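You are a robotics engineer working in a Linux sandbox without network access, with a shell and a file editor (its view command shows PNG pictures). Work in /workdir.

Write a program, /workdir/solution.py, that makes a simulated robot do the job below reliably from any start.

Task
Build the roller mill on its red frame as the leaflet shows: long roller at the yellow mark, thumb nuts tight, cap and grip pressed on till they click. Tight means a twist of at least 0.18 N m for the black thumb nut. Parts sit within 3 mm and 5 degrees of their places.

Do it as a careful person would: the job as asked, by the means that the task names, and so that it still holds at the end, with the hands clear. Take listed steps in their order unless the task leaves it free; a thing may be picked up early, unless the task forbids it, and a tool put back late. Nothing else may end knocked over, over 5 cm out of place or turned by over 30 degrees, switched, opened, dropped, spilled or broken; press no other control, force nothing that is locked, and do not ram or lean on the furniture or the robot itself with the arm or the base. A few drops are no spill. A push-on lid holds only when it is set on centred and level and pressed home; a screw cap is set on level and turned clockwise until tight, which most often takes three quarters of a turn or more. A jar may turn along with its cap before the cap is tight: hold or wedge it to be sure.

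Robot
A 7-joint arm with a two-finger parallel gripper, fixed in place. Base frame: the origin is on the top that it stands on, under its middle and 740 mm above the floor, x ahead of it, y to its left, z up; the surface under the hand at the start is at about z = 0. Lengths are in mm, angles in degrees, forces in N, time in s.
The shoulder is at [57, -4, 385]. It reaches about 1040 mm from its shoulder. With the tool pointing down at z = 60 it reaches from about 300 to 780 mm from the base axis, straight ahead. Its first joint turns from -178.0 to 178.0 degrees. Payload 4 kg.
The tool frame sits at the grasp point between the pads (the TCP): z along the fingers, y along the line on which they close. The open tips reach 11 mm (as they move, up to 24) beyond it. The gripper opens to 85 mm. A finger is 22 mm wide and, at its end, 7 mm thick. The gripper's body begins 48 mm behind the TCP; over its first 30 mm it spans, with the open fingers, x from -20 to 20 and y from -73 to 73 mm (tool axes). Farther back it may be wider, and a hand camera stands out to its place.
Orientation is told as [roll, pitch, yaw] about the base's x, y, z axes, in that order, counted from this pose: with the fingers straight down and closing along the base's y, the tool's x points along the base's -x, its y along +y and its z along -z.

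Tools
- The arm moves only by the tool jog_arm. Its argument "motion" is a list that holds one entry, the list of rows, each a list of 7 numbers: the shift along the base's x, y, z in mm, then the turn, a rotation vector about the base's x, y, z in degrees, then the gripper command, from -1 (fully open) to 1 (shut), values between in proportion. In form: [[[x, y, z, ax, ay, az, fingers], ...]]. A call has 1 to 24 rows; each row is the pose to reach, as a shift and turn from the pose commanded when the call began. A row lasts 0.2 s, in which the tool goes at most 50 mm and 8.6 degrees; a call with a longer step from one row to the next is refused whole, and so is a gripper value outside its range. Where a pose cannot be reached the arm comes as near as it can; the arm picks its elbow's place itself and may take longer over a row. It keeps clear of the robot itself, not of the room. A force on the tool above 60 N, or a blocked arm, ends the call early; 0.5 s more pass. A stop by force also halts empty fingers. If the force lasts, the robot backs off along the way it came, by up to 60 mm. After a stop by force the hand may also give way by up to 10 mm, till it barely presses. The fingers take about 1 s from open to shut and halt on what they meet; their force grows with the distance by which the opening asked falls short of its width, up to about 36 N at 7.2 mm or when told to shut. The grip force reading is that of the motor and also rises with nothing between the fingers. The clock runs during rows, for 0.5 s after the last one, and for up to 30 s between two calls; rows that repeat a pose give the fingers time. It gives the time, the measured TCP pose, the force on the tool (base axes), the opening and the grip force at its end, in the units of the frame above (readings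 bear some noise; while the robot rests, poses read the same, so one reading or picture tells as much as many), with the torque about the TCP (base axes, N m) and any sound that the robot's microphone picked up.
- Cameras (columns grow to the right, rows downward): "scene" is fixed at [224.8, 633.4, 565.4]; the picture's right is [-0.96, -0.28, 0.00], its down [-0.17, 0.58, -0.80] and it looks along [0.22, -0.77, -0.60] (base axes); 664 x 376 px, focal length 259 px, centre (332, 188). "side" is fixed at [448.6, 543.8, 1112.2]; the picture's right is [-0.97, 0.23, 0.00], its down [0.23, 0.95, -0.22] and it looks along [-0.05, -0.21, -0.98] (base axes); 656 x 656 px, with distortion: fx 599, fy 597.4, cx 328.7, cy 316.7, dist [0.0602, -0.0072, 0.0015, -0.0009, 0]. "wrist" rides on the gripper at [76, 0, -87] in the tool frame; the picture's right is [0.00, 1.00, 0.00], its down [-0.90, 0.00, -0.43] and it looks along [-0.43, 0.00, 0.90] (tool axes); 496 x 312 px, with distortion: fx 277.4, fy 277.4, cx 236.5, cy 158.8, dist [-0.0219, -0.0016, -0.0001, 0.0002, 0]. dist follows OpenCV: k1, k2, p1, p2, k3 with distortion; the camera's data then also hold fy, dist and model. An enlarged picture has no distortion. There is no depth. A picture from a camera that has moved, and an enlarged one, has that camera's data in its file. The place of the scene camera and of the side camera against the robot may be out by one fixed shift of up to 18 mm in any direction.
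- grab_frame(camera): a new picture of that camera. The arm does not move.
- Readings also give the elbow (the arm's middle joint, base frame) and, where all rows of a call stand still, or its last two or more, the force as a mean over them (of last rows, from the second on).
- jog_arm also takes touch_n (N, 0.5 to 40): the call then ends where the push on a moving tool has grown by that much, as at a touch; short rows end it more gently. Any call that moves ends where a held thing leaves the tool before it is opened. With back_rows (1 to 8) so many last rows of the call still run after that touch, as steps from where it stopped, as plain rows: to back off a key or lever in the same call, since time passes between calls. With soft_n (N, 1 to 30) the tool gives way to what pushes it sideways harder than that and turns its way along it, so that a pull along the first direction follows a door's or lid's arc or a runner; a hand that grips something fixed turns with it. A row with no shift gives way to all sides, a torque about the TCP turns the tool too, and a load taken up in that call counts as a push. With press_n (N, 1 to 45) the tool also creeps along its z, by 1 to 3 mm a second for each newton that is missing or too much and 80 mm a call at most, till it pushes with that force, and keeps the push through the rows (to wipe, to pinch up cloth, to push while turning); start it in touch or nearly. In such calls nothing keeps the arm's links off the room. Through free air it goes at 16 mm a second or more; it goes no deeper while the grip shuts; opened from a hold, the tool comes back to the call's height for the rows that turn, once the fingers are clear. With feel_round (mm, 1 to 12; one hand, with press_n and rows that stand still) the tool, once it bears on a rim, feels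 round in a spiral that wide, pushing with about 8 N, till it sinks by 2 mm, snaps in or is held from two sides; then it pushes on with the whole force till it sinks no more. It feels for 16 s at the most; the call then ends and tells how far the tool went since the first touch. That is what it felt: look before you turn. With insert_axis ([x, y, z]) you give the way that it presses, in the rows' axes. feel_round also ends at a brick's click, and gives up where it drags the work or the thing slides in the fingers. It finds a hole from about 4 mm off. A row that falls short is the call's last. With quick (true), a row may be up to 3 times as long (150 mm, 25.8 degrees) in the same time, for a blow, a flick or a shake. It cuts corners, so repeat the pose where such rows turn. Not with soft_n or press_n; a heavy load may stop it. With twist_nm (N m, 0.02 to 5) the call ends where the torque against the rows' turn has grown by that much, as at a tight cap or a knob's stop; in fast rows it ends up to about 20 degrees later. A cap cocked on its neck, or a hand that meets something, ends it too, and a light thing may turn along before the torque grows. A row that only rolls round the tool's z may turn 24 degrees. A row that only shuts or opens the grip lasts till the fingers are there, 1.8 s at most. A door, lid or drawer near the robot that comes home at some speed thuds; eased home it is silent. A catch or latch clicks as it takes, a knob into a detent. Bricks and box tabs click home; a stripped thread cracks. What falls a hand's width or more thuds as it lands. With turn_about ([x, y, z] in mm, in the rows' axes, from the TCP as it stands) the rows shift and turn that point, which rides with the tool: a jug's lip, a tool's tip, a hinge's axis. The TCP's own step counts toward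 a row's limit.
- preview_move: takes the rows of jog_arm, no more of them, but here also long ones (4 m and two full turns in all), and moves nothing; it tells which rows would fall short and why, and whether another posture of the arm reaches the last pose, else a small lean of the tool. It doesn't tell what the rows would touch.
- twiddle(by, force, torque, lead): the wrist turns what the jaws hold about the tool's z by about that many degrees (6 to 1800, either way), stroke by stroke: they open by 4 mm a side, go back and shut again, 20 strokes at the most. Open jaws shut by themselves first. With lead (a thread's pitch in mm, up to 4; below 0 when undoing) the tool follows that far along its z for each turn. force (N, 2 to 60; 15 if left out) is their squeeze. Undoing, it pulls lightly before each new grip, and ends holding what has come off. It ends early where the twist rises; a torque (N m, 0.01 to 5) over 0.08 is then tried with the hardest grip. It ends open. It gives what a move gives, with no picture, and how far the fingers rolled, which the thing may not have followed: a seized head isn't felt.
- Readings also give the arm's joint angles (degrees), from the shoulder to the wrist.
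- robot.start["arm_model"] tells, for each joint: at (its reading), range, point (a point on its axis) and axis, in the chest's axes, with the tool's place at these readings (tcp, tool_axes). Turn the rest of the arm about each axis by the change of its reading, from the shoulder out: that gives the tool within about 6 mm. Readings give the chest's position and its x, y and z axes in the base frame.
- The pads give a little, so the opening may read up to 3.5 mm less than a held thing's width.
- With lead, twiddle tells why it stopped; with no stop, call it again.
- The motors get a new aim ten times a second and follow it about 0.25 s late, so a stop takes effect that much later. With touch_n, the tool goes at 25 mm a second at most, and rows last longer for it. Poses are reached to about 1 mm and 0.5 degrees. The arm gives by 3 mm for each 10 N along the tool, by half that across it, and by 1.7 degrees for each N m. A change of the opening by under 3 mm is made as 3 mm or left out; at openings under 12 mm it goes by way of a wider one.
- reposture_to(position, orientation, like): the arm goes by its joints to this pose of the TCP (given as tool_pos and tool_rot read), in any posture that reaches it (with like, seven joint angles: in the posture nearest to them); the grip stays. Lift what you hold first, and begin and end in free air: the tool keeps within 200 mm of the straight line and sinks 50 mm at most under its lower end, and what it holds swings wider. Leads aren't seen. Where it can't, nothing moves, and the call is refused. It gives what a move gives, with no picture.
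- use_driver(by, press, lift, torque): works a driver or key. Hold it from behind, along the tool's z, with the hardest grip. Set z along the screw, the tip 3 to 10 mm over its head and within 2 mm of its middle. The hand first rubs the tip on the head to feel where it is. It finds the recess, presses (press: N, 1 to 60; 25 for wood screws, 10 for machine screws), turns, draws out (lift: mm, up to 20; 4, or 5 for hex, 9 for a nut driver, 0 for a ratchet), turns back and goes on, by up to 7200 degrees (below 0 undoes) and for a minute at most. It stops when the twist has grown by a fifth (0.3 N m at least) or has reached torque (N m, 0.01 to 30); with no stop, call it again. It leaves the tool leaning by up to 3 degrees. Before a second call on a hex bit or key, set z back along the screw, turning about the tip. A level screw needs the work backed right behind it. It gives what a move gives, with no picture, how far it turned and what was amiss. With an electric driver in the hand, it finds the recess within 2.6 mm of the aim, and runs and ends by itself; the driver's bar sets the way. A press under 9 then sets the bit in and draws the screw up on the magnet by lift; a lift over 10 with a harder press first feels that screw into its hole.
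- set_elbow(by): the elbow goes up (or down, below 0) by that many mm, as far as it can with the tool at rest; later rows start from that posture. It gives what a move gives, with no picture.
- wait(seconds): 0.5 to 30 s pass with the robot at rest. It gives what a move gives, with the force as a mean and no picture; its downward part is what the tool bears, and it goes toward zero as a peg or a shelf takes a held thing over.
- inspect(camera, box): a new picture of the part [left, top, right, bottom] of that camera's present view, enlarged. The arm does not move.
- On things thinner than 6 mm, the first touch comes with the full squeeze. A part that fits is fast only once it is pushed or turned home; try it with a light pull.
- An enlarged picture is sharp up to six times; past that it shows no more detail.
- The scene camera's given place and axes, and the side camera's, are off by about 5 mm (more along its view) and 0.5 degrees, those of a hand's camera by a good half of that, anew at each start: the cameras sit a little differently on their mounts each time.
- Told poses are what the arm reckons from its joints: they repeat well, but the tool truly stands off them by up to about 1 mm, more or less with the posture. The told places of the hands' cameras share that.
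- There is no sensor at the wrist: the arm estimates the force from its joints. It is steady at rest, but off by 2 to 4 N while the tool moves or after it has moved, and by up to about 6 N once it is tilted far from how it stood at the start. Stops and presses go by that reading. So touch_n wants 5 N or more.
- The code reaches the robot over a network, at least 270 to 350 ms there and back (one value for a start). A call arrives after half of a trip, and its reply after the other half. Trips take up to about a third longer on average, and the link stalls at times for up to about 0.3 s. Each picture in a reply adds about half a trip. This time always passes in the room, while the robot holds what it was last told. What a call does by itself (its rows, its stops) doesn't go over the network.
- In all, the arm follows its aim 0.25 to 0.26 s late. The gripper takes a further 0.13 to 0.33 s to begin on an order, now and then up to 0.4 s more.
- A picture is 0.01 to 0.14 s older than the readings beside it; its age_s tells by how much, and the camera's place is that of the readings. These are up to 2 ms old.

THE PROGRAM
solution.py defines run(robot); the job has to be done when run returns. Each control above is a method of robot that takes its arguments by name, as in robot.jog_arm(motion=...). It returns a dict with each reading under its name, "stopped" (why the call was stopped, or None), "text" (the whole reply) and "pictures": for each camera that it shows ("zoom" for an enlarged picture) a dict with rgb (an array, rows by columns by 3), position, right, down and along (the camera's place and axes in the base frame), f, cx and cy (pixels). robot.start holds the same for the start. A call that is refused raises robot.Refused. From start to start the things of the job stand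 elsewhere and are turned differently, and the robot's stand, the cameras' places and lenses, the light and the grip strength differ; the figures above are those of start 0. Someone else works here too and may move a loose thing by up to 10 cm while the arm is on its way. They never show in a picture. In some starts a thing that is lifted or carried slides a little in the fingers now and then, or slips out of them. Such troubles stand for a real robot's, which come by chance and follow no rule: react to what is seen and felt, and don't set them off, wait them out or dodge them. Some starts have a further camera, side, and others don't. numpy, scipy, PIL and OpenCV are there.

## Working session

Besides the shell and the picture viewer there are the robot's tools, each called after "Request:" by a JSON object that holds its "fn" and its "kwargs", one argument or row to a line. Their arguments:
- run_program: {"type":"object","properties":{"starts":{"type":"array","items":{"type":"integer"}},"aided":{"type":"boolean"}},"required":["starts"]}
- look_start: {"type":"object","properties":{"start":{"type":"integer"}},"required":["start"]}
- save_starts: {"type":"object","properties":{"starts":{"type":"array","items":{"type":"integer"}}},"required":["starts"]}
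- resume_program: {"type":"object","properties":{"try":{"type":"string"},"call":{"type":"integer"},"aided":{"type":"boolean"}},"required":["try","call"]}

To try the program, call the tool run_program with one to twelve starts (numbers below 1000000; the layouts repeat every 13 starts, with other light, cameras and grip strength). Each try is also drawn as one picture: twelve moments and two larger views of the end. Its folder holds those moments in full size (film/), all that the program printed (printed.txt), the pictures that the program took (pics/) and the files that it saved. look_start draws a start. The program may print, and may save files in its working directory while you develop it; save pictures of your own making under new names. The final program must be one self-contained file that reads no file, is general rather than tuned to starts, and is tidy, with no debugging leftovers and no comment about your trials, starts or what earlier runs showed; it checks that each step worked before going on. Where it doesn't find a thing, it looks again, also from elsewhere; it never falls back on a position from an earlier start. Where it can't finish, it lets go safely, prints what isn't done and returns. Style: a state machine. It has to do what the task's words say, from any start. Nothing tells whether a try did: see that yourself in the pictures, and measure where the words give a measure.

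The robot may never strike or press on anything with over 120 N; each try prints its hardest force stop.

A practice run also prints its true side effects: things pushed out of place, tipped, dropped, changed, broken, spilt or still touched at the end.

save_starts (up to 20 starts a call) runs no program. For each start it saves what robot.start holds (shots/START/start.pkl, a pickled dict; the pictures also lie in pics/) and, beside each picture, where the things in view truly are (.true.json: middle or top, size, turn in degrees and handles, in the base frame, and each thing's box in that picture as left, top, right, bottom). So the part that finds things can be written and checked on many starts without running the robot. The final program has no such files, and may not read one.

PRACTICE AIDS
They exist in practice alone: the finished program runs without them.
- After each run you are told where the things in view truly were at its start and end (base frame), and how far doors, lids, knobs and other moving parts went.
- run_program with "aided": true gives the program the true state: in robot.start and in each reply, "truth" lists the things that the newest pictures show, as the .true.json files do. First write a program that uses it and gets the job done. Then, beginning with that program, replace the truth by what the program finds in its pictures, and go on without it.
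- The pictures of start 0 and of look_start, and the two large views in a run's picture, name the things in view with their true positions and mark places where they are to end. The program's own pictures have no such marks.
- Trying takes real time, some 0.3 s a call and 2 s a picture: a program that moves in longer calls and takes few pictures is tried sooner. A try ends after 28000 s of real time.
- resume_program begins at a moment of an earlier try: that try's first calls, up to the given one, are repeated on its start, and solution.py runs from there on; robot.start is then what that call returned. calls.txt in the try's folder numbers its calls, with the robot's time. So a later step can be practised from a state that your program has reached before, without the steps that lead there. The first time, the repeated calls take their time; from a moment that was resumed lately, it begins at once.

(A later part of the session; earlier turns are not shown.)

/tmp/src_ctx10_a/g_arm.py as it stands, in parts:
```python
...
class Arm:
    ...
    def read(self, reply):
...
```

```bash
cd /workdir; cat src/h_find.py
```

```text
# ---------------------------------------------------------------- finding things

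SURVEY_DISTANCE = 460.0
FAINT_MATCH, SURE_MATCH = 0.2, 0.62  # between these shares, a new find has to be seen from a second side too
ON_TOP = (3, 3, 0.1, 0, 0, 4)  # how far a resting thing may be from where it is thought to be


@dataclass
class Find:
    thing: Thing
    score: float
    view: View


def ranked(finds):
    return sorted(finds, key=lambda find: -find.score)


def same(a, b):
    return a.kind is b.kind and norm(a.middle - b.middle) < 12 and abs(a.tilt - b.tilt) < 20


def opened(mask, size):
    return cv2.morphologyEx(mask.astype(np.uint8), cv2.MORPH_OPEN, np.ones((size, size), np.uint8)) > 0


def patches(mask):
    """The connected patches of a mask, largest first."""
    count, labels, stats, _ = cv2.connectedComponentsWithStats(mask.astype(np.uint8))
    return [labels == k for k in sorted(range(1, count), key=lambda k: -stats[k, cv2.CC_STAT_AREA])[:40]]


def silhouette(view, shape, pose):
    mask = np.zeros(view.size[::-1], np.uint8)
    for hull in shape.hulls:
        cv2.fillConvexPoly(mask, cv2.convexHull(np.rint(view.project(apply(pose, hull))).astype(np.int32)), 1)
    return mask > 0


def lies(kind, rest):
    """The turns about the upright at which a resting thing has to be tried."""
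    period = kind.period if abs(rest[2, 2]) > 0.99 else 360
    return steps(0, period, np.clip(420 / norm(kind.size), 3, 14))[:-1] if period else [0]


def in_sight(view, world):
    """The pixels in which a loose thing may show, and those of them that should show the table if none does."""
    bare = ~view.covered(world.blockers() + view.hand, 0)
    return bare | view.covered([(top.kind.shape, top.pose) for top in world.tops()], 0), bare


def likeness(view, sight, thing):
    """How well the colours within a thing's outline suit it, and those round it the table, from 0 to 1."""
    (free, bare), kind, mask = sight, thing.kind, silhouette(view, thing.kind.shape, thing.pose)
    inner = view.blueness[mask & free]
    if len(inner) <= 0.45 * mask.sum() or not view.covers(view.project(thing.corners), -5).all():
        return 0.0
    coloured = np.mean(inner < -0.2) if kind.warm else np.mean(inner > -0.3)
    if kind.black:
        coloured *= np.mean(view.rgb[mask & free][:, 2] < 0.85 * np.median(view.rgb[..., 2]))
    solid = 1 if kind in MIRRORS else np.mean(inner < 0.3)
    weight = 0.92 if thing.tilt > 150 else 1.3 if kind in MIRRORS and thing.tilt > 80 and bare[mask].all() else 1
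    outside = cv2.distanceTransform(np.uint8(~mask), cv2.DIST_L2, 3) * norm(thing.middle - view.eye) / view.focal
    fringe = np.mean((bare & (view.blueness < 0.15))[(outside > 2) & (outside < 5)])
    return np.prod(np.minimum(1, (coloured + 0.25, solid + 0.25, 1.1 - 1.2 * fringe))) * weight


def recognise(view, point, reach, kinds, world):
    """The things that may rest within reach (mm) of where a picture shows a point, best first."""
    blockers, sight, pixel, finds = world.blockers(), in_sight(view, world), view.project(point)[0], []
    for kind, rest in [(kind, rest) for kind in kinds for rest in kind.rests]:
        height = apply(rest, kind.middle)[2]
        levels = {world.level(view.on_level(pixel, height + 14) + reach * heading(a)) for a in range(0, 360, 45)}
        slid = []
        for level, yaw in product(levels | {0.0}, lies(kind, rest)):
            pose = shift(*view.on_level(pixel, level + height) - UP * height) @ spin(z=yaw) @ rest
            score, pose = slide(view, kind.shape, pose, reach + 0.25 * norm(kind.size), blur=2.0)
            if world.bears(Thing(kind, pose), level):
                slid.append((score, pose))
        for _, pose in sorted(slid, key=lambda pair: -pair[0])[:3]:
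            pose, match = locate([view], kind.shape, pose, (2, 2, 0.5, 0, 0, 6), blockers)
            thing = Thing(kind, pose)
            finds.append(Find(thing, match * likeness(view, sight, thing), view))
    return ranked(finds)


def reconsider(finds, second, world):
    """What the finds at one place turn out to be with a picture from a second side; the thing may lean or lie on something."""
    blockers, sight = world.blockers(), in_sight(second, world)

    def fitted(find, pose, spread, bonus):
        pose, match = locate([find.view, second], find.thing.kind.shape, pose, (*spread, 0.7, 0.7, 0.7), blockers, COARSE)
        thing = Thing(find.thing.kind, pose)
        return Find(thing, (match * likeness(second, sight, thing) + bonus) * (thing.corners[:, 2].min() > -3), second)

    resting = ranked(fitted(find, find.thing.pose, ON_TOP, 0) for find in finds)
    if resting[0].score > SURE_MATCH:
        return resting[0]
    leans = [np.eye(4)] + [spin(*lean * heading(a)) for lean, a in product((16, 34), range(0, 360, 45))]
    slid = [(*triangulate((find.view, second), find.thing.kind.shape, turned_about(find.thing.pose, find.thing.middle, lean),
                          (8, 25), blockers), find) for find, lean in product(finds, leans)]
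    leaning = [fitted(find, pose, (3, 3, 3, 6, 6, 6), -0.07) for _, pose, find in sorted(slid, key=lambda each: -each[0])[:14]]
    return ranked(resting + leaning)[0]


class Finder:
    def __init__(self, robot, world, arm, camera):
        self.robot, self.world, self.arm, self.camera = robot, world, arm, camera
        self.blue = 0.4  # the table's blueness
        self.leads = []  # places that are worth a second look
        self.doubtful = []  # for each place, the finds that a second look has yet to bear out
        self.likely = []  # finds that it left in some doubt: they count only where nothing better turns up
        self.mistaken = []  # things that it did not bear out

    def table_in_scene(self):
        """The middle of the table within the arm's reach, as the fixed camera shows it."""
        view = View(self.robot.start["pictures"]["scene"])
        points = view.ground[opened(view.blueness > 0.22, 5) & ~view.covered(self.world.blockers(), 25)]
        cells = np.unique(np.rint(points[abs(norm(points) - 520) < 220] / 30), axis=0) * 30
        return cells.mean(0) if len(cells) else self.arm.pose[:3, 3] * (1, 1, 0)

    def overview(self):
        """A wide picture, which also tells how far the table reaches."""
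        view = self.camera.look()
        free = ~view.covered(view.hand + self.world.blockers(), 5) & (norm(view.ground - view.eye) < 1200)
        blue = view.blueness[free & (view.blueness > 0.2)]
        if len(blue) > 10000:
            self.blue = float(np.median(blue))
        for patch in patches(opened(free & (view.blueness > 0.65 * self.blue), 5)):
            if patch.sum() > 1500:
                self.world.add_table(view.ground[patch])
        return view

    def unexplained(self, view, odd):
        """Those of the odd pixels that lie within the table's outline and show no known thing."""
        ground = view.ground[::2, ::2]
        outline = self.world.table[:, :2]
        inside = np.ones(ground.shape[:2], bool)
        for a, b in zip(outline, np.roll(outline, -1, axis=0)):
            inside &= (ground[..., :2] - a) @ unit((a[1] - b[1], b[0] - a[0])) > 5
        return opened(odd & inside.repeat(2, 0).repeat(2, 1) & ~view.covered(view.hand + self.world.blockers(), 3.5), 3)

    def survey(self, focus, study, done, slant=8.0):
        """Looks over the table, from the focus outward, and studies each picture until done() holds."""
        grid = np.array([(x, y, 0.0) for x, y in product(range(-870, 900, 30), repeat=2) if np.hypot(x, y) < 920])
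        target, visited, self.leads, pictures = focus * (1, 1, 0), [], [], 0
        while not done() and target is not None and pictures < 20:
            visited.append(target)
            grid = grid[norm(grid - target) > 45]
            if self.camera.go_see(target, SURVEY_DISTANCE, slant):
                view, pictures = self.overview(), pictures + 1
                study(view)
                screens = view.hand + self.world.blockers(*self.world.loose(), *self.world.tops())
                grid = grid[~view.covers(view.project(grid), 30) | (norm(grid - view.eye) > 650)
                            | hidden(screens, grid, view.eye, 8)]
            todo = grid[self.world.inside_table(grid) > 10]
            todo = todo[~hidden([(STAND.shape, np.eye(4))], todo, (0, 0, 1e5))]
            settled = np.array(visited + [thing.middle * (1, 1, 0) for thing in self.world.loose()])
            target = min((lead for lead in self.leads if norm(settled - lead).min() > 40), key=lambda lead: norm(lead - focus), default=None)
            if len(todo) and (target is None or norm(target - focus) > 200):
                target = todo[np.argmax((norm(todo[:, None] - todo) < 160) @ np.exp(-norm(todo - focus) / 250))]
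        return done()

    def find_parts(self, view, kinds):
        """Recognises what stands out from the table in a wide picture; what stays unclear becomes a lead."""
        tensor = view.field(1.0)
        edgy = cv2.dilate(np.uint8(tensor[..., 0] + tensor[..., 1] > 5), np.ones((5, 5), np.uint8)) > 0
        level = cv2.morphologyEx(cv2.GaussianBlur(view.blueness, (0, 0), 2), cv2.MORPH_CLOSE, np.ones((25, 25), np.uint8))
        odd = edgy & (view.blueness < np.maximum(0.25 * self.blue, np.minimum(level, self.blue) - 0.14))
        cut_off = view.covered(view.hand, 7) | ~np.pad(np.ones(view.size[::-1] - 8, bool), 4)
        for _ in range(30):
            patch = next(iter(patches(self.unexplained(view, odd))), None)
            if patch is None or not kinds():
                break
            points = view.on_level(np.argwhere(patch)[:, ::-1], 10)
            area = patch.sum() * (norm(points.mean(0) - view.eye) / view.focal) ** 2
            if area < 90:
                break
            warm = np.mean(view.blueness[patch] < -0.25)
            coloured = [kind for kind in kinds() if (warm > 0.15 if kind.warm else warm < 0.7)]
            if area > 16000 or norm(points.mean(0)) > 930:
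                self.world.clutter.extend(points[::len(points) // 30 + 1])
                odd &= ~patch
            elif np.any(patch & cut_off) or not self.consider(self.identify(points, coloured)):
                self.leads.append(points.mean(0) * (1, 1, 0))
                odd &= ~patch
        self.confirm(kinds)

    def identify(self, points, kinds):
        """Looks closely at the place of these points; gives the likeliest finds there."""
        finds, reach = [], 0.5 * norm(np.ptp(points, axis=0))
        for small, margin in ((True, 22), (False, 72)):
            sized = [kind for kind in kinds if (kind.size.max() < 50) == small]
            if sized and not (finds and finds[0].score > 0.55):
                finds = ranked(finds + recognise(self.camera.look(points, margin), points.mean(0), reach, sized, self.world))
        note("  identify", finds[0].view.number if finds else None, points.mean(0), [(f.thing.kind.name, round(f.thing.tilt), round(float(f.score), 2)) for f in finds[:9:2]])  #D
        return [find for find in finds if find.score > FAINT_MATCH and not any(same(find.thing, other) for other in self.mistaken)][:5]

    def consider(self, finds):
        """Takes in a sure find that stands free, and keeps the others for a second look; tells whether it took one in."""
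        if finds and finds[0].score > SURE_MATCH and self.world.clearance(finds[0].thing.corners, enough=8, table=False) >= 8:
            return self.add(finds[0])
        self.doubtful += [finds] if finds else []
        return False

    def add(self, find):
        """Takes a find into the world, in place of less sure ones that it would be inside of; tells whether it did."""
        thing, rivals = find.thing, self.world.near(find.thing, -3)
        if self.world.holds_something(thing.middle) or any(rival.score > find.score for rival in rivals):
            return False
        thing.score, self.world.things = find.score, [other for other in self.world.things if other not in rivals]
        if thing.kind in SHAFT_ENDS and thing.tilt < 10:
            ends = {kind: self.shaft_end(Thing(kind, thing.pose), (1, 1, 0.5, 0, 0, 6))[1] for kind in SHAFT_ENDS}
            thing.kind = max(ends, key=ends.get)
            note("    ends", list(ends.values()))  #D
        if thing.kind.reversible and thing.tilt > 90:
            thing.pose = thing.upended
        self.world.things.append(thing)
        note("found", thing.kind.name, thing.middle, thing.tilt, find.score, [r.kind.name for r in rivals] or "")  #D
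        return True

    def confirm(self, kinds):
        """Looks at the doubtful finds from a second side, the likeliest first, and takes in those that it bears out."""
        doubtful, self.doubtful = sorted(self.doubtful, key=lambda finds: -finds[0].score), []
        for finds in doubtful:
            finds = [find for find in finds if find.thing.kind in kinds() and not self.world.holds_something(find.thing.middle)]
            place = finds[0].thing.middle if finds else None
            if finds and self.camera.go_see(place, SURVEY_DISTANCE, 25, bearing(place - finds[0].view.eye) + 110):
                second = self.camera.look(finds[0].thing.corners, 28)
                more = recognise(second, place, 15, {find.thing.kind for find in finds}, self.world)[:3]
                find = reconsider(finds + [Find(each.thing, 0, finds[0].view) for each in more], second, self.world)
                note("  second look", finds[0].view.number, second.number, find.thing.kind.name, find.thing.middle, "tilt", find.thing.tilt, "score", find.score, "from", finds[0].score)  #D
                if find.score < CLEAR_MATCH or not self.add(find):
                    self.mistaken += [each.thing for each in finds]
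                    self.likely += [find] if find.score > GOOD_MATCH else []

    def take_in_likely(self, kinds):
        likely, self.likely = ranked(self.likely), []
        for find in likely:
            if find.thing.kind in kinds():
                self.add(find)

    def search_tops(self, focus, kinds):
        """Looks for parts that rest on the mill or the tray, where no blue lies behind them."""
        for top in sorted(self.world.tops(), key=lambda top: norm((top.middle - focus)[:2])):
            if kinds() and self.camera.go_see(top.pose[:3, 3], SURVEY_DISTANCE, 12):
                low, high = top.kind.shape.blocks[0]
                cells = product(steps(low[0] + 20, high[0] - 20, 60), steps(low[1] + 20, high[1] - 20, 60), [high[2] + 10])
                places = [self.identify(apply(top.pose, np.add(cell, [(-25, -25, 0), (25, 25, 0)])), kinds()) for cell in cells]
                self.doubtful = sorted(filter(None, places), key=lambda finds: -finds[0].score)[:4]
                self.confirm(kinds)

    def shaft_end(self, roller, spread):
        """The pose of a standing roller as the hexagon of its shaft shows it, and the match."""
        shape = SHAFT_ENDS[roller.kind]
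        view = self.camera.look(apply(roller.pose, shape.points), 6, 7)
        blockers = self.world.blockers(roller)
        return best(locate_near(view, shape, roller.pose @ spin(z=yaw), spread, blockers) for yaw in range(-30, 30, 10))

    def refit(self, thing, spread=ON_TOP):
        """Looks at a thing again and corrects its pose; tells whether it is still there."""
        shape, blockers = thing.kind.shape, self.world.blockers(thing)
        view = self.camera.look(thing.corners, 12)
        starts = [thing.pose] + [slide(view, shape, thing.pose @ spin(z=yaw), 9, blockers, 2.0)[1]
                                 for yaw in (range(-30, 30, 10) if thing.kind is GEAR else [0])]
        pose, match = best(locate([view], shape, start, spread, blockers, COARSE[1:]) for start in starts)
        if 180 in thing.kind.tilts and abs(wrap(thing.tilt, 90)) < 5:
            upended = slide(view, shape, Thing(thing.kind, pose).upended, 9, blockers, 2.0)[1]
            other, other_match = locate([view], shape, upended, spread, blockers, COARSE[1:])
            note("  upended", other_match, "as it is", match)  #D
            if other_match > match + 0.03:
                pose, match = other, other_match
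        note("  refit", view.number, thing.kind.name, "match", match, "by", apply(pose, thing.kind.middle) - thing.middle, rotvec(pose @ inverse(thing.pose)))  #D
        expected = thing.kind in MIRRORS or thing.score > CLEAR_MATCH and norm((pose - thing.pose)[:3, 3]) < 1.5
        there = match > (WEAK_MATCH if expected else GOOD_MATCH)
        if there:
            thing.pose = pose
        return there

    def refit_load(self):
        """Measures how the load sits in the fingers, also where it has slid or swung; tells whether it is seen."""
        arm, thing = self.arm, self.arm.load
        shape, blockers = thing.kind.shape, self.world.blockers(thing)
        spread = (1.5, 0.4, 0.4, 0.5, 1.5, 4 if thing.kind is GEAR else 1)
        view = self.camera.look(thing.corners, 8, 7)
        fits = [locate([view], shape, shift(z=-slid) @ thing.pose, spread, blockers, COARSE, arm.pose) for slid in (0, 2.5, 5)]
        pose, match = max(fits, key=lambda fit: fit[1] + 0.05 * (fit is fits[0]))
        if match < 0.55:
            note("  load poor", view.number, match)  #D
            wide, pads = self.camera.look(thing.corners, 30, 3), shift(z=tip(arm.gap) - 8)
            starts = [arm.pose @ shift(x, 0, z) @ pads @ spin(y=turn) @ inverse(pads) @ arm.hold
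                      for x, z, turn in product((0, -4, 4), (0, -4, 4, 8), (0, -5, 5, -10, 10, -16, 16, -24, 24))]
            rough = sorted((locate([wide], shape, start, (3, 0.3, 3, 0.3, 4, 1), blockers, COARSE[:6], arm.pose) for start in starts),
                           key=lambda pair: -pair[1])
            fits = [locate([view, wide], shape, start, spread, blockers, COARSE[2:], arm.pose) for start, _ in rough[:5]]
            pose, match = max([(pose, match + 0.04)] + fits, key=lambda fit: fit[1] - angle_between(fit[0][:3, 2], thing.pose[:3, 2]) / 120)
        note("  load", view.number, thing.kind.name, "match", match, "by", (apply(pose, thing.kind.middle) - thing.middle) @ arm.pose[:3, :3], rotvec(pose @ inverse(thing.pose)) @ arm.pose[:3, :3], "gap", arm.gap, "F", arm.force[2])  #D
        if match > WEAK_MATCH:
            thing.pose, arm.hold = pose, inverse(arm.pose) @ pose
        return match > WEAK_MATCH

    def find_board(self, kind, view):
        """Looks for the frame or the tray among the large warm patches of a picture."""
        found, spread = [], (5, 5, 5 if kind is FRAME else 0.02, 0, 0, 3)
        for patch in patches(self.unexplained(view, view.blueness < -0.3))[:3]:
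            spot = view.on_level(np.argwhere(patch)[:, ::-1].mean(0), 25) * (1, 1, 0)
            if patch.sum() * (norm(spot - view.eye) / view.focal) ** 2 > 9000:
                slid = [slide(view, kind.shape, shift(*spot) @ spin(z=yaw), 90) for yaw in range(0, 360, 3)]
                for _, pose in sorted(slid, key=lambda pair: -pair[0])[:6]:
                    pose = slide(view, kind.shape, pose, 10)[1]
                    found.append(locate([view], kind.shape, pose, spread))
        pose, match = best(found)
        note("board", kind.name, sorted(round(m, 2) for _, m in found))  #D
        if match < 0.4 or not view.covers(view.project(pose[:3, 3]), 30)[0]:
            return None
        close = self.camera.look(apply(pose, kind.corners), 8)
        turns = [locate([close], kind.shape, pose @ spin(z=yaw), spread, reaches=COARSE) for yaw in (0, 180)]
        if kind is FRAME:
            colours = [sample(close.rgb, close.project(apply(pose, MARK)))[:, 0].mean(0) + 10 for pose, _ in turns]
            pose, match = turns[int(np.argmax([green / blue for _, green, blue in colours]))]
        else:
            pose, match = best(turns)
        note("  close", pose[:3, 3], bearing(pose[:3, 0]), [m for _, m in turns])  #D
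        if match < 0.35:
            return None
        self.world.things.append(Thing(kind, pose, loose=False))
        return self.world.things[-1]

    def check_tray(self):
        """Forgets the tray and what stood on it if it is no longer where it was."""
        world, tray = self.world, self.world.one(TRAY)
        if tray and self.camera.go_see(tray.middle, SURVEY_DISTANCE, 12):
            on_it = [thing for thing in world.loose() if world.level(thing.middle) == world.level(tray.middle)]
            if not self.refit(tray):
                world.things = [thing for thing in world.things if thing not in (tray, *on_it)]
                world.unknown_below = 160.0

    def calibrate(self):
        """Finds how the camera sits on the hand, from the finger pads and from the frame seen from all sides.

        Gives the wide pictures that were taken on the way.
        """
        frame, camera, arm = self.world.one(FRAME), self.camera, self.arm
        pads, frames, wide = [], [], []
        for opening in (66, 24):
            arm.grip(opening)
            shape = pad_sides(arm.gap)
            pads.append([(camera.look(), shape), (camera.look(apply(arm.pose, shape.points), 10), shape)])
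            for view, _ in pads[-1]:
                view.hand = []
        arm.grip(WIDE_OPEN)
        for turn in (0, 90, 180, 270):
            if camera.go_see(frame.pose[:3, 3], SURVEY_DISTANCE, 25, bearing(frame.pose[:3, 0]) + turn):
                wide.append(self.overview())
                frames.append([(wide[-1], FRAME.shape), (camera.look(frame.corners, 10), FRAME.shape)])
        camera.correction, frame.pose, match = mounting(pads, frames, camera.mount, frame.pose)
        if match < WEAK_MATCH:
            raise Trouble("the camera could not be calibrated")
        for view in wide:
            view.correct(camera.correction)
        return wide

    def find_leaflet(self, views):
        """Finds the leaflet behind the frame by its outline against the table."""
        frame = self.world.one(FRAME).pose
        outlines = [view.two_tone(view.blueness > 0.45 * self.blue) for view in views]
        front = max(outlines, key=lambda view: -view.pose[:3, 2] @ frame[:3, 1])
        seeds = [frame @ shift(x, y) @ spin(z=yaw) @ spin(x=LEAFLET_LEAN)
                 for x, y, yaw in product(range(-160, 161, 80), range(-300, -130, 40), range(-18, 19, 3))]
        slid = sorted((slide(front, LEAFLET.shape, seed, 45, blur=2.5) for seed in seeds), key=lambda pair: -pair[0])
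        found = [locate(outlines, LEAFLET.shape, pose, (20, 20, 0, 1, 0, 4), self.world.blockers(), COARSE, frame)
                 for _, pose in slid[:8]]
        pose, match = best(found)
        note("leaflet", (inverse(frame) @ pose)[:3, 3], rotvec(inverse(frame) @ pose), [round(m, 2) for _, m in found])  #D
        if match > 0.15:
            self.world.things.append(Thing(LEAFLET, pose, loose=False))


def mounting(pads, frames, mount, frame_pose):
    """The camera's correction and the frame's pose that agree best with these (wide, enlarged) pairs of pictures."""
    def on_hand(correction):
        return lambda values: inverse(mount @ correction @ nudge(values[:6]))

    def on_table(told, k):
        return lambda values: (inverse(told @ correction @ nudge(values[:6]))
                               @ shift(*values[12 + 3 * k:15 + 3 * k]) @ frame_pose @ nudge(values[6:12]))

    tries = []
    for start in product(steps(-7.5, 7.5, 3), steps(-6, 6, 3), steps(-10, 10, 5)):
        values, matches = adjust([(*wide, on_hand(shift(*start)), ()) for wide, _ in pads], [3, 3, 3, 0.02, 0.02, 0.05])
        tries.append((np.mean(matches), shift(*start) @ nudge(values)))
    correction = max(tries, key=lambda pair: pair[0])[1]
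    note("pads", sorted(round(m, 2) for m, _ in tries)[::-1], correction[:3, 3])  #D
    spread = np.array([0, 0, 0, 0, 0, 0, 6, 6, 6, 0.05, 0.05, 1] + [0.5] * 3 * len(frames)) + 1e-3
    for which, reaches in ((0, COARSE), (0, COARSE[4:]), (1, COARSE[3:])):
        terms = [(*pair[which], on_hand(correction), ()) for pair in pads]
        terms += [(*pair[which], on_table(pair[which][0].told, k), ()) for k, pair in enumerate(frames)]
        values, matches = adjust(terms, spread, reaches)
        correction, frame_pose = correction @ nudge(values[:6]), frame_pose @ nudge(values[6:12])
        spread[:6] = 1, 1, 1, 0.3, 0.3, 0.3
        note("mounting", correction[:3, 3], rotvec(correction), frame_pose[:3, 3], rotvec(frame_pose), np.array(matches), values[12:])  #D
    return correction, frame_pose, min(np.mean(matches[:len(pads)]), np.mean(matches[len(pads):]))
```

```bash
cd /workdir; python - <<'E'
import glob,re
n=0
for f in sorted(glob.glob('runs/0[2-3]*_start*/log.txt')):
    L=open(f).read().split('\n')
    if int(f.split('/')[1][:3])<27: continue
    takes=sum('STATE TAKE' in l for l in L); n+=takes
    for i,l in enumerate(L):
        if 'TROUBLE the part slipped' in l:
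            st=[x for x in L[:i] if 'STATE' in x][-1]
            if 'RECOVER' in st: continue
            reads=[x for x in L[:i] if ' read ' in x]
            k=max(j for j in range(i) if 'STATE TAKE' in L[j])
            rs=[x for x in L[k:i] if ' read ' in x]
            nxt=[x for x in L[i:] if '] found' in x][:1]
            print(f.split('/')[1], st.split('STATE')[1][:30], '|', ' > '.join(re.sub(r' F \[.*?\]','',r.split('read')[1])[:42] for r in rs[-2:]), '|', nxt[0].split('found')[1][:50] if nxt else None)
print(n)
E
```

```text
031_start16  TAKE thumb nut at the marked  |  1482.2 [191.8 359.5  29. ] gap 27.9   >  1484.5 [192.3 359.4  52.9] gap 0.0 stoppe |  thumb nut [192.08 359.21   8.05] 0.0
031_start16  FIT thumb nut at the marked s |  1525.8 [201.8 379.   77.9] gap 27.2   >  1529.4 [349.4 333.1 145.6] gap 0.0 the he |  thumb nut [-166.05  359.76   14.11] 90.0
031_start20  FIT bearing plate |  776.1 [119.8 306.9  88.7] gap 56.0   >  779.1 [157.7 339.8  99.5] gap 42.4 the he |  bearing plate [119.1  320.41   6.25] 0.0
031_start20  FIT gear on the long roller |  1777.6 [161.1 402.9  57.7] gap 19.6   >  1780.4 [304.4 362.6 143.2] gap 0.0 the he |  gear [253.65 352.09   9.98] 0.0
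031_start20  FIT gear on the short roller |  1931.5 [-61.  326.1  58.2] gap 19.6   >  1934.4 [119.7 359.5 104.7] gap 0.0 the he |  gear [103.87 363.63   9.9 ] 0.0
031_start26  FIT upper bush on the short r |  1312.3 [507.5  52.8  59.2] gap 20.8   >  1315.0 [453.  104.  134.8] gap 0.0 the he |  bush [430.94  93.49   8.99] 180.0
031_start27  TAKE grip |  1762.1 [172.7 376.8  29. ] gap 21.3   >  1764.4 [172.9 376.6  52.6] gap 0.0 stoppe |  grip [159.84 390.59  10.86] 90.0
031_start30  FIT thumb nut at the marked s |  906.0 [113.3 359.5  52.4] gap 27.9   >  908.9 [114.3 359.7  73.2] gap 0.0 the hel |  thumb nut [114.12 359.67   8.07] 0.0
031_start36  TAKE bearing plate |  768.6 [386.7  96.9  21.5] gap 56.2   >  770.8 [387.3  96.6  43.4] gap 5.5 stopped |  bearing plate [386.78  95.85   6.14] 0.0
031_start36  FIT bearing plate |  819.4 [412.3 102.8 156.7] gap 56.2   >  821.3 [401.8 195.  209.2] gap 30.0 the he |  bearing plate [400.54 181.21  41.57] 90.0
031_start37  FIT cheek panel at the other  |  383.8 [612.  282.5 147.5] gap 50.0   >  387.0 [516.8 295.  155.2] gap 21.3 the he |  cheek panel [440.84 300.27   9.66] 87.72
031_start37  TAKE upper bush on the long r |  1168.5 [381.9 307.2  35.5] gap 21.3   >  1170.7 [381.8 307.2  59.3] gap 0.0 stoppe |  bush [381.3  306.4    8.99] 0.0
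032_start39  FIT bush at the marked side |  287.3 [415.3 333.1  59.4] gap 21.1   >  291.5 [377.7 258.1 102.3] gap 0.0 the hel |  bush [393.89 246.78  10.89] 90.0 0.56 
032_start42  FIT bearing plate |  1121.8 [304.9 137.7 158. ] gap 56.0   >  1123.6 [346.  190.3 180.6] gap 20.8 the h |  bearing plate [333.27 170.53   5.8 ] 0.0 0.56 
032_start42  FIT upper bush on the short r |  1303.6 [506.6 493.8  59.4] gap 21.2   >  1306.8 [470.4 408.6 142. ] gap 0.0 the he |  bush [312.32 232.53  25.72] 99.17 0.49 
032_start46  FIT short roller |  698.8 [577.7 166.  125.3] gap 9.9   >  701.5 [532.3 192.6 176.4] gap 0.0 the hel |  short roller [551.84 182.84  59.59] 0.0 0.6 
032_start46  FIT short roller |  755.4 [553.2 183.1 127.2] gap 9.6   >  762.2 [472.9 229.8 231.5] gap 0.0 the hel |  short roller [444.01 108.4   16.37] 90.0 0.54 
033_start53  FIT cheek panel at the other  |  1028.0 [351.3 314.3 162.8] gap 49.9   >  1029.8 [351.9 222.4 147.6] gap 22.3 the h |  cheek panel [361.29 303.76  36.61] 0.0 0.73 
033_start57  TAKE bush at the marked side |  178.4 [523.2  -3.3  35.2] gap 21.6   >  180.2 [523.1  -3.5  54.2] gap 0.0 stopped |  bush [523.96  -4.75   9.02] 0.0 0.65 
033_start57  TAKE crank |  2037.5 [251.1 285.7  25.6] gap 14.0   >  2040.0 [251.7 286.5  49.9] gap 0.0 stoppe |  crank [259.36 276.37  17.97] 0.0 0.78 
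791
```

```bash
cd /workdir; cat src/g_arm.py src/f_world.py src/k_mill.py
```

```text
# ---------------------------------------------------------------- the arm

DOWN = np.diag([-1.0, 1.0, -1.0])
WIDE_OPEN = 85.0
EASY_RADIUS = 480.0
GIVE = 0.3  # mm along the tool for each newton


class Trouble(Exception):
    """Something did not go as planned; the state machine takes stock and goes on."""


def hand_turn(yaw, lean=0.0):
    """The tool pointing down, leant about the line on which the fingers close; above 0 the camera sinks."""
    return spin(z=yaw) @ spin(y=-lean) @ rigid(DOWN)


def waypoints(pose, joints):
    """Postures above and round a pose, and toward the middle of the arm's reach, by which a way may lead."""
    inward = unit(pose[:3, 3] * (1, 1, 0)) * (EASY_RADIUS - norm(pose[:2, 3]))
    upright = turned_about(pose, pose[:3, 3], swing(pose[:3, 2], -UP))
    poses = np.array([shift(*inward * share + UP * rise) @ start
                      for start, share, rise in product((pose, upright), (0, 0.3, 1), (25, 60, 110, 170, 250, 350))]
                     + [shift(*heading(way) * far + UP * rise) @ pose
                        for way, (far, rise) in product(range(0, 360, 45), ((45, 0), (45, 30), (45, 110), (95, 15), (140, 60)))])
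    return np.vstack([found[np.isfinite(strain)] for found, strain in (postures(poses, swivel) for swivel in (joints[2], 0))])


class Arm:
    def __init__(self, robot, world):
        self.robot, self.world = robot, world
        self.load = None  # the held thing
        self.hold = None  # its pose in the tool's frame
        self.heard_click = False
        self.read(robot.start)
        self.aim, self.opening = self.pose, self.gap

    def read(self, reply):
        turn = Rotation.from_euler("xyz", reply["tool_rot"], degrees=True).as_matrix()
        self.pose = rigid(turn @ DOWN, reply["tool_pos"])
        self.joints, self.force = np.array(reply["joint angles"]), np.array(reply["wrist_force"])
        self.gap, self.text = reply["finger_gap"], reply["text"]
        self.heard_click |= any(sound in self.text.partition("heard:")[2] for sound in ("click", "snap"))
        self.at_rest = False
        note("   read", reply["t"], self.pose[:3, 3], "F", self.force, "gap", self.gap, reply["stopped"] or "", extra(self.text))  #D
        if self.load:
            self.load.pose = self.pose @ self.hold
        if "left the tool" in (reply["stopped"] or ""):
            self.aim = self.pose
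            raise Trouble("the part slipped out of the fingers")
        return reply["stopped"]

    def rest(self):
        """Lets the arm come to rest, so that the readings hold for the next pictures."""
        if not self.at_rest:
            self.read(self.robot.wait(seconds=0.5))
            self.at_rest = True

    def jog(self, rows, **options):
        fingers_at = float(np.clip(1 - 2 * self.opening / WIDE_OPEN, -1, 1))
        return self.read(self.robot.jog_arm(motion=[[[*map(float, row), fingers_at] for row in rows]], **options))

    def line(self, goal, pace=25.0, **options):
        """Moves straight, by pace mm a row; tells whether it got there."""
        while True:
            start = self.aim
            move = np.r_[goal[:3, 3] - start[:3, 3], rotvec(goal @ inverse(start))]
            count = int(max(norm(move[:3]) / pace, norm(move[3:]) / min(6, pace))) + 1
            rows = np.outer(np.arange(1, min(count, 24) + 1) / count, move)
            stopped = self.jog(rows, **options)
            self.aim = shift(*rows[-1, :3]) @ turned_about(start, start[:3, 3], spin(*rows[-1, 3:]))
            if stopped or norm((self.pose - self.aim)[:3, 3]) > 5 or norm(rotvec(self.pose @ inverse(self.aim))) > 3:
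                self.aim = self.pose
                return False
            if count <= 24:
                return True

    def go(self, goal, pace=25.0, **options):
        if not self.line(goal, pace, **options):
            raise Trouble("the hand was stopped on its way")

    def settle(self, goal):
        """Goes to a pose and takes out the error that the readings still show."""
        self.go(goal, 4, touch_n=12)
        for _ in range(2):
            self.rest()
            note("    settle", (goal - self.pose)[:3, 3], rotvec(goal @ inverse(self.pose)))  #D
            if norm((goal - self.pose)[:3, 3]) > 0.3:
                self.go(goal @ inverse(self.pose) @ self.aim, 0.3)

    def press(self, way, forces):
        """Pushes this way, harder and harder, till a click is heard, and eases off again; tells whether one was."""
        for force in forces:
            if not self.heard_click:
                self.jog(np.zeros((12, 6)), press_n=force, insert_axis=way.tolist())
        self.ease_off()
        return self.heard_click

    def ease_off(self):
        """Takes back what the arm has given under a push."""
        for _ in range(5):
            self.rest()
            along = self.force @ self.pose[:3, 2]
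            if along < -3:
                self.jog([[*GIVE * along * self.pose[:3, 2], 0, 0, 0]])
        self.aim = self.pose

    def grip(self, opening):
        self.opening = opening
        self.jog(np.zeros((4, 6)))

    def outline(self):
        """Points on the hand and its load, in the tool's frame."""
        points = hand_points(round(self.gap))
        return np.vstack([points, apply(self.hold, self.load.kind.shape.skin)]) if self.load else points

    def route(self, pose, joints, margin):
        """The shortest way to a posture that keeps this far from all known things, as a list of postures, or None."""
        world, points = self.world, self.outline()[::2]

        def room(posture, hand):
            placed = apply(hand, points)
            return np.array([world.clearance(placed, (self.load,), table=False), world.link_room(posture),
                             placed[:, 2].min() - world.unknown_below])

        ends = [(room(posture, hand), hand[:3, 3]) for posture, hand in ((self.joints, self.pose), (joints, pose))]

        def free(posture):
            hand = skeleton(posture)[2]
            near_ends = np.min([there - 4 + margin * norm(hand[:3, 3] - at) / 140 for there, at in ends], axis=0)
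            return np.all(room(posture, hand) >= np.minimum(margin, near_ends))

        @lru_cache(maxsize=None)
        def clear(a, b):
            between = np.linspace(stops[a], stops[b], int(lengths[a, b] / 2) + 1)[1:-1]
            return all(map(free, chain(between[4::8], between)))

        stops = np.vstack([waypoints(self.pose, self.joints), waypoints(pose, joints)])
        stops = stops[np.unique(np.rint(stops / 3), return_index=True, axis=0)[1]]
        stops = np.array([self.joints, joints, *filter(free, stops)])
        lengths = norm((stops[:, None] - stops) * (1, 1, 1, 1, 0.6, 0.6, 0.2)) + 6
        for _ in range(800):
            toward = dijkstra(lengths, indices=1, return_predecessors=True)[1]
            path = [0]
            while toward[path[-1]] >= 0:
                path.append(toward[path[-1]])
            if path[-1] != 1:
                break
            blocked = next((leg for leg in zip(path, path[1:]) if not clear(*leg)), None)
            if blocked is None:
                return list(stops[path])
            lengths[blocked] = lengths[blocked[::-1]] = np.inf
        return None

    def travel(self, pose, joints):
        """Goes by the joints to a pose in free air; tells whether it found a way there."""
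        route = self.route(pose, joints, FREE_AIR - 4) or self.route(pose, joints, FREE_AIR / 3)
        if not route:
            note("  no route to", pose[:3, 3], joints)  #D
            return False
        note("  travel", len(route) - 1, "legs to", pose[:3, 3], joints, [skeleton(q)[2][:3, 3].round().tolist() for q in route[1:-1]])  #D
        stops = [q for a, b in zip(route, route[1:]) for q in np.linspace(a, b, int(abs(b - a)[:6].max() / 55) + 2)[1:]]
        return all(self.swing_to(skeleton(stop)[2], stop) for stop in stops[:-1]) and self.swing_to(pose, joints)

    def swing_to(self, pose, joints):
        """Moves by the joints; a posture that the robot refuses is left out of later plans."""
        angles = Rotation.from_matrix(pose[:3, :3] @ DOWN).as_euler("xyz", degrees=True)
        try:
            stopped = self.read(self.robot.reposture_to(position=pose[:3, 3].tolist(), orientation=angles.tolist(),
                                                        like=joints.tolist()))
        except self.robot.Refused:
            note("  REFUSED", self.joints, "->", joints)  #D
            self.world.refused.append(joints)
            return False
        self.aim = self.pose if stopped else pose
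        if stopped:
            raise Trouble("the arm was stopped on its way")
        return True


# ---------------------------------------------------------------- the hand camera


class Camera:
    def __init__(self, robot, arm):
        self.robot, self.arm = robot, arm
        self.correction = np.eye(4)  # from the told pose of the camera to its true one
        self.lens = View(robot.start["pictures"]["wrist"])
        self.mount = inverse(arm.pose) @ self.lens.told

    def on_hand(self):
        return self.mount @ self.correction

    def facing(self):
        return bearing(-self.arm.pose[:3, 0])

    def look(self, points=None, margin=0.0, finest=4.5):
        """A picture of all that the camera sees, or of these points, enlarged to at most so many pixels a mm."""
        self.arm.rest()
        size = self.lens.size
        middle, zoom = size / 2, 1.0
        if points is not None:
            in_camera = apply(inverse(self.arm.pose @ self.on_hand()), np.atleast_2d(points))
            pixels = np.clip(self.lens.pixels(in_camera), 0, size)
            scale = self.lens.focal / max(in_camera[:, 2].mean(), 60)
            span = np.ptp(pixels, axis=0) + 2 * margin * scale + 1
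            middle, zoom = (pixels.min(0) + pixels.max(0)) / 2, np.clip(min(*size / span, finest / scale), 1, 5.95)
        half = size / zoom / 2
        middle = np.clip(middle, half, size - half)
        box = [int(round(edge)) for edge in (*(middle - half), *(middle + half))]
        reply = self.robot.inspect(camera="wrist", box=box)
        view = View(reply["pictures"]["zoom"], self.arm.pose @ self.mount, self.correction)
        view.given = View(reply["pictures"]["zoom"]).told  #D
        view.hand = [(fingers(round(self.arm.gap, 1)), self.arm.pose)]
        keep(view, self.arm)  #D
        return view

    def viewpoints(self, target, distance, slant, facing):
        """Poses and postures from which the camera has the target in plain view, best at this slant and facing."""
        world = self.arm.world
        options = list(product(range(0, 360, 20), (-55, -40, -25, -12, 0, 15), (1.0, 1.15, 1.35)))
        poses, costs = [], []
        for yaw, lean, farther in options:
            pose = hand_turn(yaw, lean) @ shift(*-apply(self.mount, (0, -0.1 * distance, distance * farther)))
            poses.append(shift(*target) @ pose)
            costs.append(abs(abs(lean + 25) - slant) / 12 + 8 * (farther - 1) + (lean < -30)
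                         + (0 if facing is None else abs(wrap(yaw - facing)) / 15))
        poses = np.array(poses)
        costs = np.array(costs) + easiness(poses) + norm(rotvec_between(poses, self.arm.pose)) / 180
        around = np.asarray(target) + [(0, 0, 10), (25, 0, 10), (-25, 0, 10), (0, 25, 10), (0, -25, 10)]
        tall = [(thing.kind.shape, thing.pose) for thing in world.things if thing.kind.berth]
        for pose in poses[np.argsort(costs)[:np.isfinite(costs).sum()]]:
            if (not hidden(tall, around, apply(pose, CAMERA_ON_HAND)).any()
                    and world.clearance(apply(pose, self.arm.outline()), (self.arm.load,)) >= FREE_AIR):
                joints = world.posture(pose)
                if joints is not None:
                    yield pose, joints

    def go_see(self, target, distance, slant=0.0, facing=None):
        """Takes the camera to a viewpoint; tells whether there was one."""
        return any(self.arm.travel(*place) for place in islice(self.viewpoints(target, distance, slant, facing), 5))


# ---------------------------------------------------------------- what is known of the room

FREE_AIR = 18.0  # the room that hand and load keep on their long ways
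LINK_RADIUS = 47.0


class World:
    """The things found so far, and the table as far as it has been seen."""

    def __init__(self):
        self.things = [Thing(STAND, np.eye(4), loose=False)]
        self.table = np.zeros((0, 3))  # its outline, anticlockwise
        self.walls = np.zeros((0, 4))
        self.unknown_below = 290.0  # the height under which unseen things may stand
        self.refused = []  # postures
        self.clutter = []  # places where something was seen that is no part of the job
        self.add_table(STAND.corners * (1, 1, 0))

    def all(self, kind):
        return [thing for thing in self.things if thing.kind is kind]

    def one(self, kind):
        return next(iter(self.all(kind)), None)

    def loose(self, kind=None):
        return [thing for thing in self.things if thing.loose and kind in (None, thing.kind)]

    def tops(self):
        return [thing for kind in (PLATE, FRAME, TRAY) for thing in self.all(kind) if not thing.loose]

    def blockers(self, *skip):
        return [(thing.kind.shape, thing.pose) for thing in self.things if thing not in skip]

    def add_table(self, points):
        """Widens the known table. Behind the frame and at both ends, what lies beyond it counts as wall."""
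        points = np.vstack([self.table, points])
        self.table = points[cv2.convexHull(points[:, :2].astype(np.float32), returnPoints=False).ravel()]
        frame = self.one(FRAME)
        if frame:
            along, front = frame.pose[:3, 0] * (1, 1, 0), frame.pose[:3, 1] * (1, 1, 0)
            self.walls = np.array([[*way, -(self.table @ way).min()] for way in (front, along, -along)])

    def inside_table(self, points):
        """How far each point lies within the table's outline."""
        outline = self.table[:, :2].astype(np.float32)
        return np.array([cv2.pointPolygonTest(outline, (float(x), float(y)), True) for x, y, _ in points])

    def level(self, point):
        """The height of the table, the tray or the mill under this point."""
        for thing in self.tops():
            tops = [high[2] for low, high in thing.kind.shape.blocks[:2]
                    if np.all(abs(apply(inverse(thing.pose), point)[:2] - (low + high)[:2] / 2) < (high - low)[:2] / 2)]
            if tops:
                return thing.pose[2, 3] + max(tops)
        return 0.0

    def holds_something(self, point):
        return any(thing.kind.shape.distance(apply(inverse(thing.pose), [point]))[0] < 0 for thing in self.things
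                   if norm(thing.middle - point) < norm(thing.kind.size))

    def near(self, thing, gap):
        """The other loose things that come closer to a thing than this gap."""
        skin = apply(thing.pose, thing.kind.shape.skin)
        return [other for other in self.loose()
                if other is not thing and other.kind.shape.distance(apply(inverse(other.pose), skin)).min() < gap]

    def bears(self, thing, level):
        """Whether a thing can rest there, at this level, without being inside another one."""
        under = [self.level(thing.middle + 5 * heading(a)) for a in range(0, 360, 90)]
        return level in under and not self.holds_something(thing.middle) and self.inside_table([thing.middle])[0] > 3

    def clearance(self, points, skip=(), wary=0.0, enough=FREE_AIR, table=True):
        """How far the points stay from everything; wary adds to the berth of what is not firmly placed."""
        columns = np.ascontiguousarray(points.T)
        low, high = columns.min(1), columns.max(1)
        least = min(enough, low[2] - self.unknown_below) if table else enough
        if len(self.walls):
            least = min(least, ((self.walls[:, :3] @ columns).min(1) + self.walls[:, 3]).min() - 9)
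        for thing in self.things:
            kind = thing.kind
            berth = kind.berth + (1.5 if thing.loose else 0) + (wary if thing.loose or kind.berth else 0)
            middle, half = thing.middle, abs(thing.pose[:3, :3]) @ kind.size / 2 + max(least + berth, 0)
            if thing not in skip and np.all(middle + half > low) and np.all(middle - half < high):
                near = points[np.all(abs(columns - middle[:, None]) < half[:, None], axis=0)]
                if len(near):
                    least = min(least, kind.shape.distance(apply(inverse(thing.pose), near)).min() - berth)
        return least

    def link_room(self, joints):
        """How far the arm's links stay from everything."""
        if any(abs(joints - refused)[:4].max() < 10 for refused in self.refused):
            return -LINK_RADIUS
        elbow, wrist, tool = skeleton(joints)
        ends = (SHOULDER, elbow), (elbow, wrist), (wrist, apply(tool, (0, 0, -220)))
        points = np.vstack([np.linspace(a, b, 9)[2:] for a, b in ends])
        return self.clearance(points, enough=LINK_RADIUS + FREE_AIR) - LINK_RADIUS

    def posture(self, *poses):
        """The easiest joint angles for the first pose with which the arm also reaches the others, or None."""
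        for swivel in (0, -30, 30, -60, 60, -90, 90):
            joints, strain = postures(np.array(poses), swivel)
            if (np.isfinite(strain).all() and np.all(np.ptp(joints, axis=0) < [70] * 6 + [200])
                    and all(self.link_room(each) >= FREE_AIR - 2 for each in joints)):
                return joints[0]
        return None


def easiness(poses):
    """For each tool pose, the least strain with which the arm reaches it."""
    return np.min([postures(poses, swivel)[1] for swivel in (0, -30, 30, -60, 60, -90, 90)], axis=0)


# ---------------------------------------------------------------- the mill as it grows

SEEN = 0.3  # the least match of a part that others partly hide
PLAY = {PANEL: (2.2, 2.5), CRANK: (6, 7), GRIP: (9, 9), CAP: (5, 5)}  # how far a part may stand off and lean while the work goes on
WOBBLES = {PANEL: [spin(y=lean) for lean in (0, -3, 3)],
           CAP: [shift(x, y) for x, y in product((0, -2, 2), repeat=2)],
           CRANK: [spin(z=turn) @ spin(y=sag) for turn, sag in product(steps(-12, 12, 3), (0, -2.5, 2.5))],
           GRIP: [turned_about(np.eye(4), (-CRANK_PIN, 0, -9), spin(y=sag, z=turn)) for turn, sag in product((0, -3, 3), (0, 3, 6))]}
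TILTS = [spin(*lean * heading(a)) for lean, a in product((5, 10, 15, 20), range(0, 360, 30))]  # of a part that was struck


class Mill:
    def __init__(self, world, camera, finder):
        self.world, self.camera, self.finder = world, camera, finder
        self.steps = leaflet_steps()
        self.home = None  # the frame's pose as the calibration found it

    @property
    def frame(self):
        return self.world.one(FRAME)

    def next_step(self):
        return next((step for step in self.steps if step.thing is None), None)

    def unchecked(self):
        return [step for step in self.steps if step.thing and not step.checked and self.carrier(step)]

    def doubt(self, *kinds):
        """Has these parts checked again, if the plate does not hold them yet."""
        for step in self.steps:
            step.checked &= step.kind not in kinds or bool(self.built(PLATE))

    def undo(self, step):
        """Takes a step's part for a loose one again; what rides on it is checked once it is back."""
        step.thing.loose, step.thing = True, None
        for other in self.steps:
            other.checked &= other.carrier is not step

    def built(self, kind):
        return [step.thing for step in self.steps if step.kind is kind and step.thing]

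    def missing(self):
        """The kinds of which too few are known."""
        return [kind for kind in dict.fromkeys(step.kind for step in self.steps)
                if len(self.world.all(kind)) < sum(step.kind is kind for step in self.steps)]

    def carrier(self, step):
        return step.carrier.thing if step.carrier else self.frame

    def seats(self, step):
        """The poses in which a step's part is in place. The grip is held so that it can swing with the dipping crank."""
        seat = self.carrier(step).pose @ shift(*step.at) @ spin(z=30 * (step.kind is CRANK))
        if step.kind is CRANK:
            return [min((seat @ spin(z=turn) for turn in range(0, 360, 60)), key=lambda pose: abs(self.crank_error(pose)))]
        turns = (0, -15, 15, 165, 180, 195) if step.kind is GRIP else range(0, 360, step.kind.period or 15)
        return [seat @ spin(z=turn) for turn in turns]

    def yaw(self, pose):
        return bearing((inverse(self.frame.pose) @ pose)[:3, 0])

    def crank_error(self, pose):
        return wrap(self.yaw(pose) - CRANK_TURN)

    def crank_place(self):
        """The crank's pose when it lies level and points as the leaflet shows."""
        seat = self.seats(next(step for step in self.steps if step.kind is CRANK))[0]
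        return seat @ spin(z=-self.crank_error(seat))

    def move_by(self, change):
        for thing in [self.frame] + [step.thing for step in self.steps if step.thing]:
            thing.pose = change @ thing.pose

    def outline(self):
        """The shape of the frame, with the plate once that is on, and the things that may hide it."""
        plates = self.built(PLATE)
        return PLATED_FRAME if plates else FRAME.shape, self.world.blockers(self.frame, *plates)

    def refit(self):
        """Finds the mill anew from where the hand stands, as the arm's own error differs from place to place."""
        view, (shape, blockers) = self.camera.look([self.frame, *self.built(PLATE)][-1].corners, 8), self.outline()
        pose, match = locate([view], shape, self.home, (1, 1, 0.7, 0, 0, 0.3), blockers, COARSE)
        note("  mill", view.number, "match", match, "off home", (pose - self.home)[:3, 3], rotvec(pose @ inverse(self.home))[2])  #D
        if match > SEEN:
            self.move_by(pose @ inverse(self.frame.pose))

    def go_see(self, point, facing=None):
        """Takes the camera close to a point of the mill; tells whether it got there."""
        there = self.camera.go_see(point, 240, 25, facing)
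        if there:
            self.refit()
        return there

    def sight(self, step):
        """Looks closely at the hole, slot or pin that takes a step's part."""
        carrier, seat = self.carrier(step), self.seats(step)[0]
        if carrier.kind is CRANK:
            pose, match = self.wobble_fit(self.camera.look(carrier.corners, 12), carrier)
        elif step.kind is CAP:
            view, blockers = self.camera.look(apply(carrier.pose, CRANKED_END.points), 14, 7), self.world.blockers(carrier, *self.built(CRANK))
            pose, match = locate_near(view, CRANKED_END, carrier.pose, (1, 1, 0, 0, 0, 0), blockers)
        elif carrier.kind in SHAFT_ENDS:
            pose, match = self.finder.shaft_end(carrier, (1, 1, 0, 0, 0, 6))
        else:
            view = self.camera.look(apply(seat, step.kind.corners * (1, 1, 0) + UP * step.entry), 8, 7)
            shape, blockers = self.outline() if carrier is self.frame else (carrier.kind.shape, self.world.blockers(carrier))
            pose, match = locate([view], shape, carrier.pose, (0.5, 0.5, 0, 0, 0, 0), blockers, COARSE[1:])
        note("  sight", len(_LOG["views"]) - 1, carrier.kind.name, "match", match, "by", (pose - carrier.pose)[:3, 3], rotvec(pose @ inverse(carrier.pose))[2])  #D
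        if match > SEEN and carrier is self.frame:
            self.move_by(pose @ inverse(carrier.pose))
        elif match > SEEN:
            carrier.pose = pose

    def wobble_fit(self, view, thing):
        """The pose and match of a part that is in place, or nearly: it may stand high, and some can lean or turn."""
        shape, blockers = thing.kind.shape, self.world.blockers(thing)

        def best_of(starts, spread):
            fits = (locate([view], shape, start, spread, blockers, COARSE[1:], start) for start in starts)
            return best((pose, match - 0.02 * (pose - thing.pose)[2, 3]) for pose, match in fits)

        starts = [thing.pose @ shift(z=high) @ way for high, way in product((0, 4), WOBBLES.get(thing.kind, [np.eye(4)]))]
        fit = best_of(starts, (0.5, 0.5, 0.7, 0.3, 1 if thing.kind in WOBBLES else 0.3, 3))
        if fit[1] < GOOD_MATCH:
            starts = [slide(view, shape, thing.pose, 4, blockers, 2.0)[1]] + [thing.pose @ tilt for tilt in TILTS if thing.kind in SHAFT_ENDS]
            fit = best([fit, best_of(starts, (0.7, 0.7, 0.7, 1, 1, 3))])
        return fit

    def sighting(self, thing):
        """Where a picture shows a part that has been put in place: (whether it sits there, pose, match)."""
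        view, kind = self.camera.look(thing.corners, 8), thing.kind
        pose, match = self.wobble_fit(view, thing)
        off, lean = apply(pose, kind.middle) - thing.middle, angle_between(pose[:3, 2], thing.pose[:3, 2])
        note("  check", view.number, kind.name, "match", match, "by", off, rotvec(inverse(thing.pose) @ pose))  #D
        most_off, most_lean = PLAY.get(kind, (2.2, 5))
        sits = match > SEEN and norm(off[:2]) < most_off and off[2] < 3 and lean < most_lean
        if sits and kind not in (CRANK, GRIP, CAP):
            spread = np.multiply((0.3, 0.3, 0, 0, 0, 3), kind is not PLATE)
            pose = locate([view], kind.shape, thing.pose, spread, self.world.blockers(thing), COARSE[1:])[0]
        return sits, pose, match

    def search_seat(self, step):
        """Looks whether a missing part has fallen onto its own place. If it has slid all the way down, it may stay there."""
        seat, kind = self.seats(step)[0], step.kind
        if self.go_see(apply(seat, UP * step.entry / 2)):
            view = self.camera.look(apply(seat, np.vstack([kind.corners, kind.corners + UP * step.entry])), 10)
            starts = [seat @ shift(z=high) @ spin(z=turn) for high, turn in product(steps(0, step.entry, 3), lies(kind, seat))]
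            pose, match = best(locate([view], kind.shape, start, (0.7, 0.7, 1.5, 2, 2, 4), self.world.blockers(), COARSE) for start in starts)
            note("  seat search", view.number, match, (pose - seat)[:3, 3])  #D
            if match > CLEAR_MATCH:
                self.world.things.append(Thing(kind, pose))
                if apart(pose, nearest(self.seats(step), pose)) < 3 and kind in (BUSH, PANEL, WASHER, TUBE, PLATE):
                    step.thing, step.checked = self.world.things[-1], False
                    step.thing.pose, step.thing.loose = nearest(self.seats(step), pose), False
```

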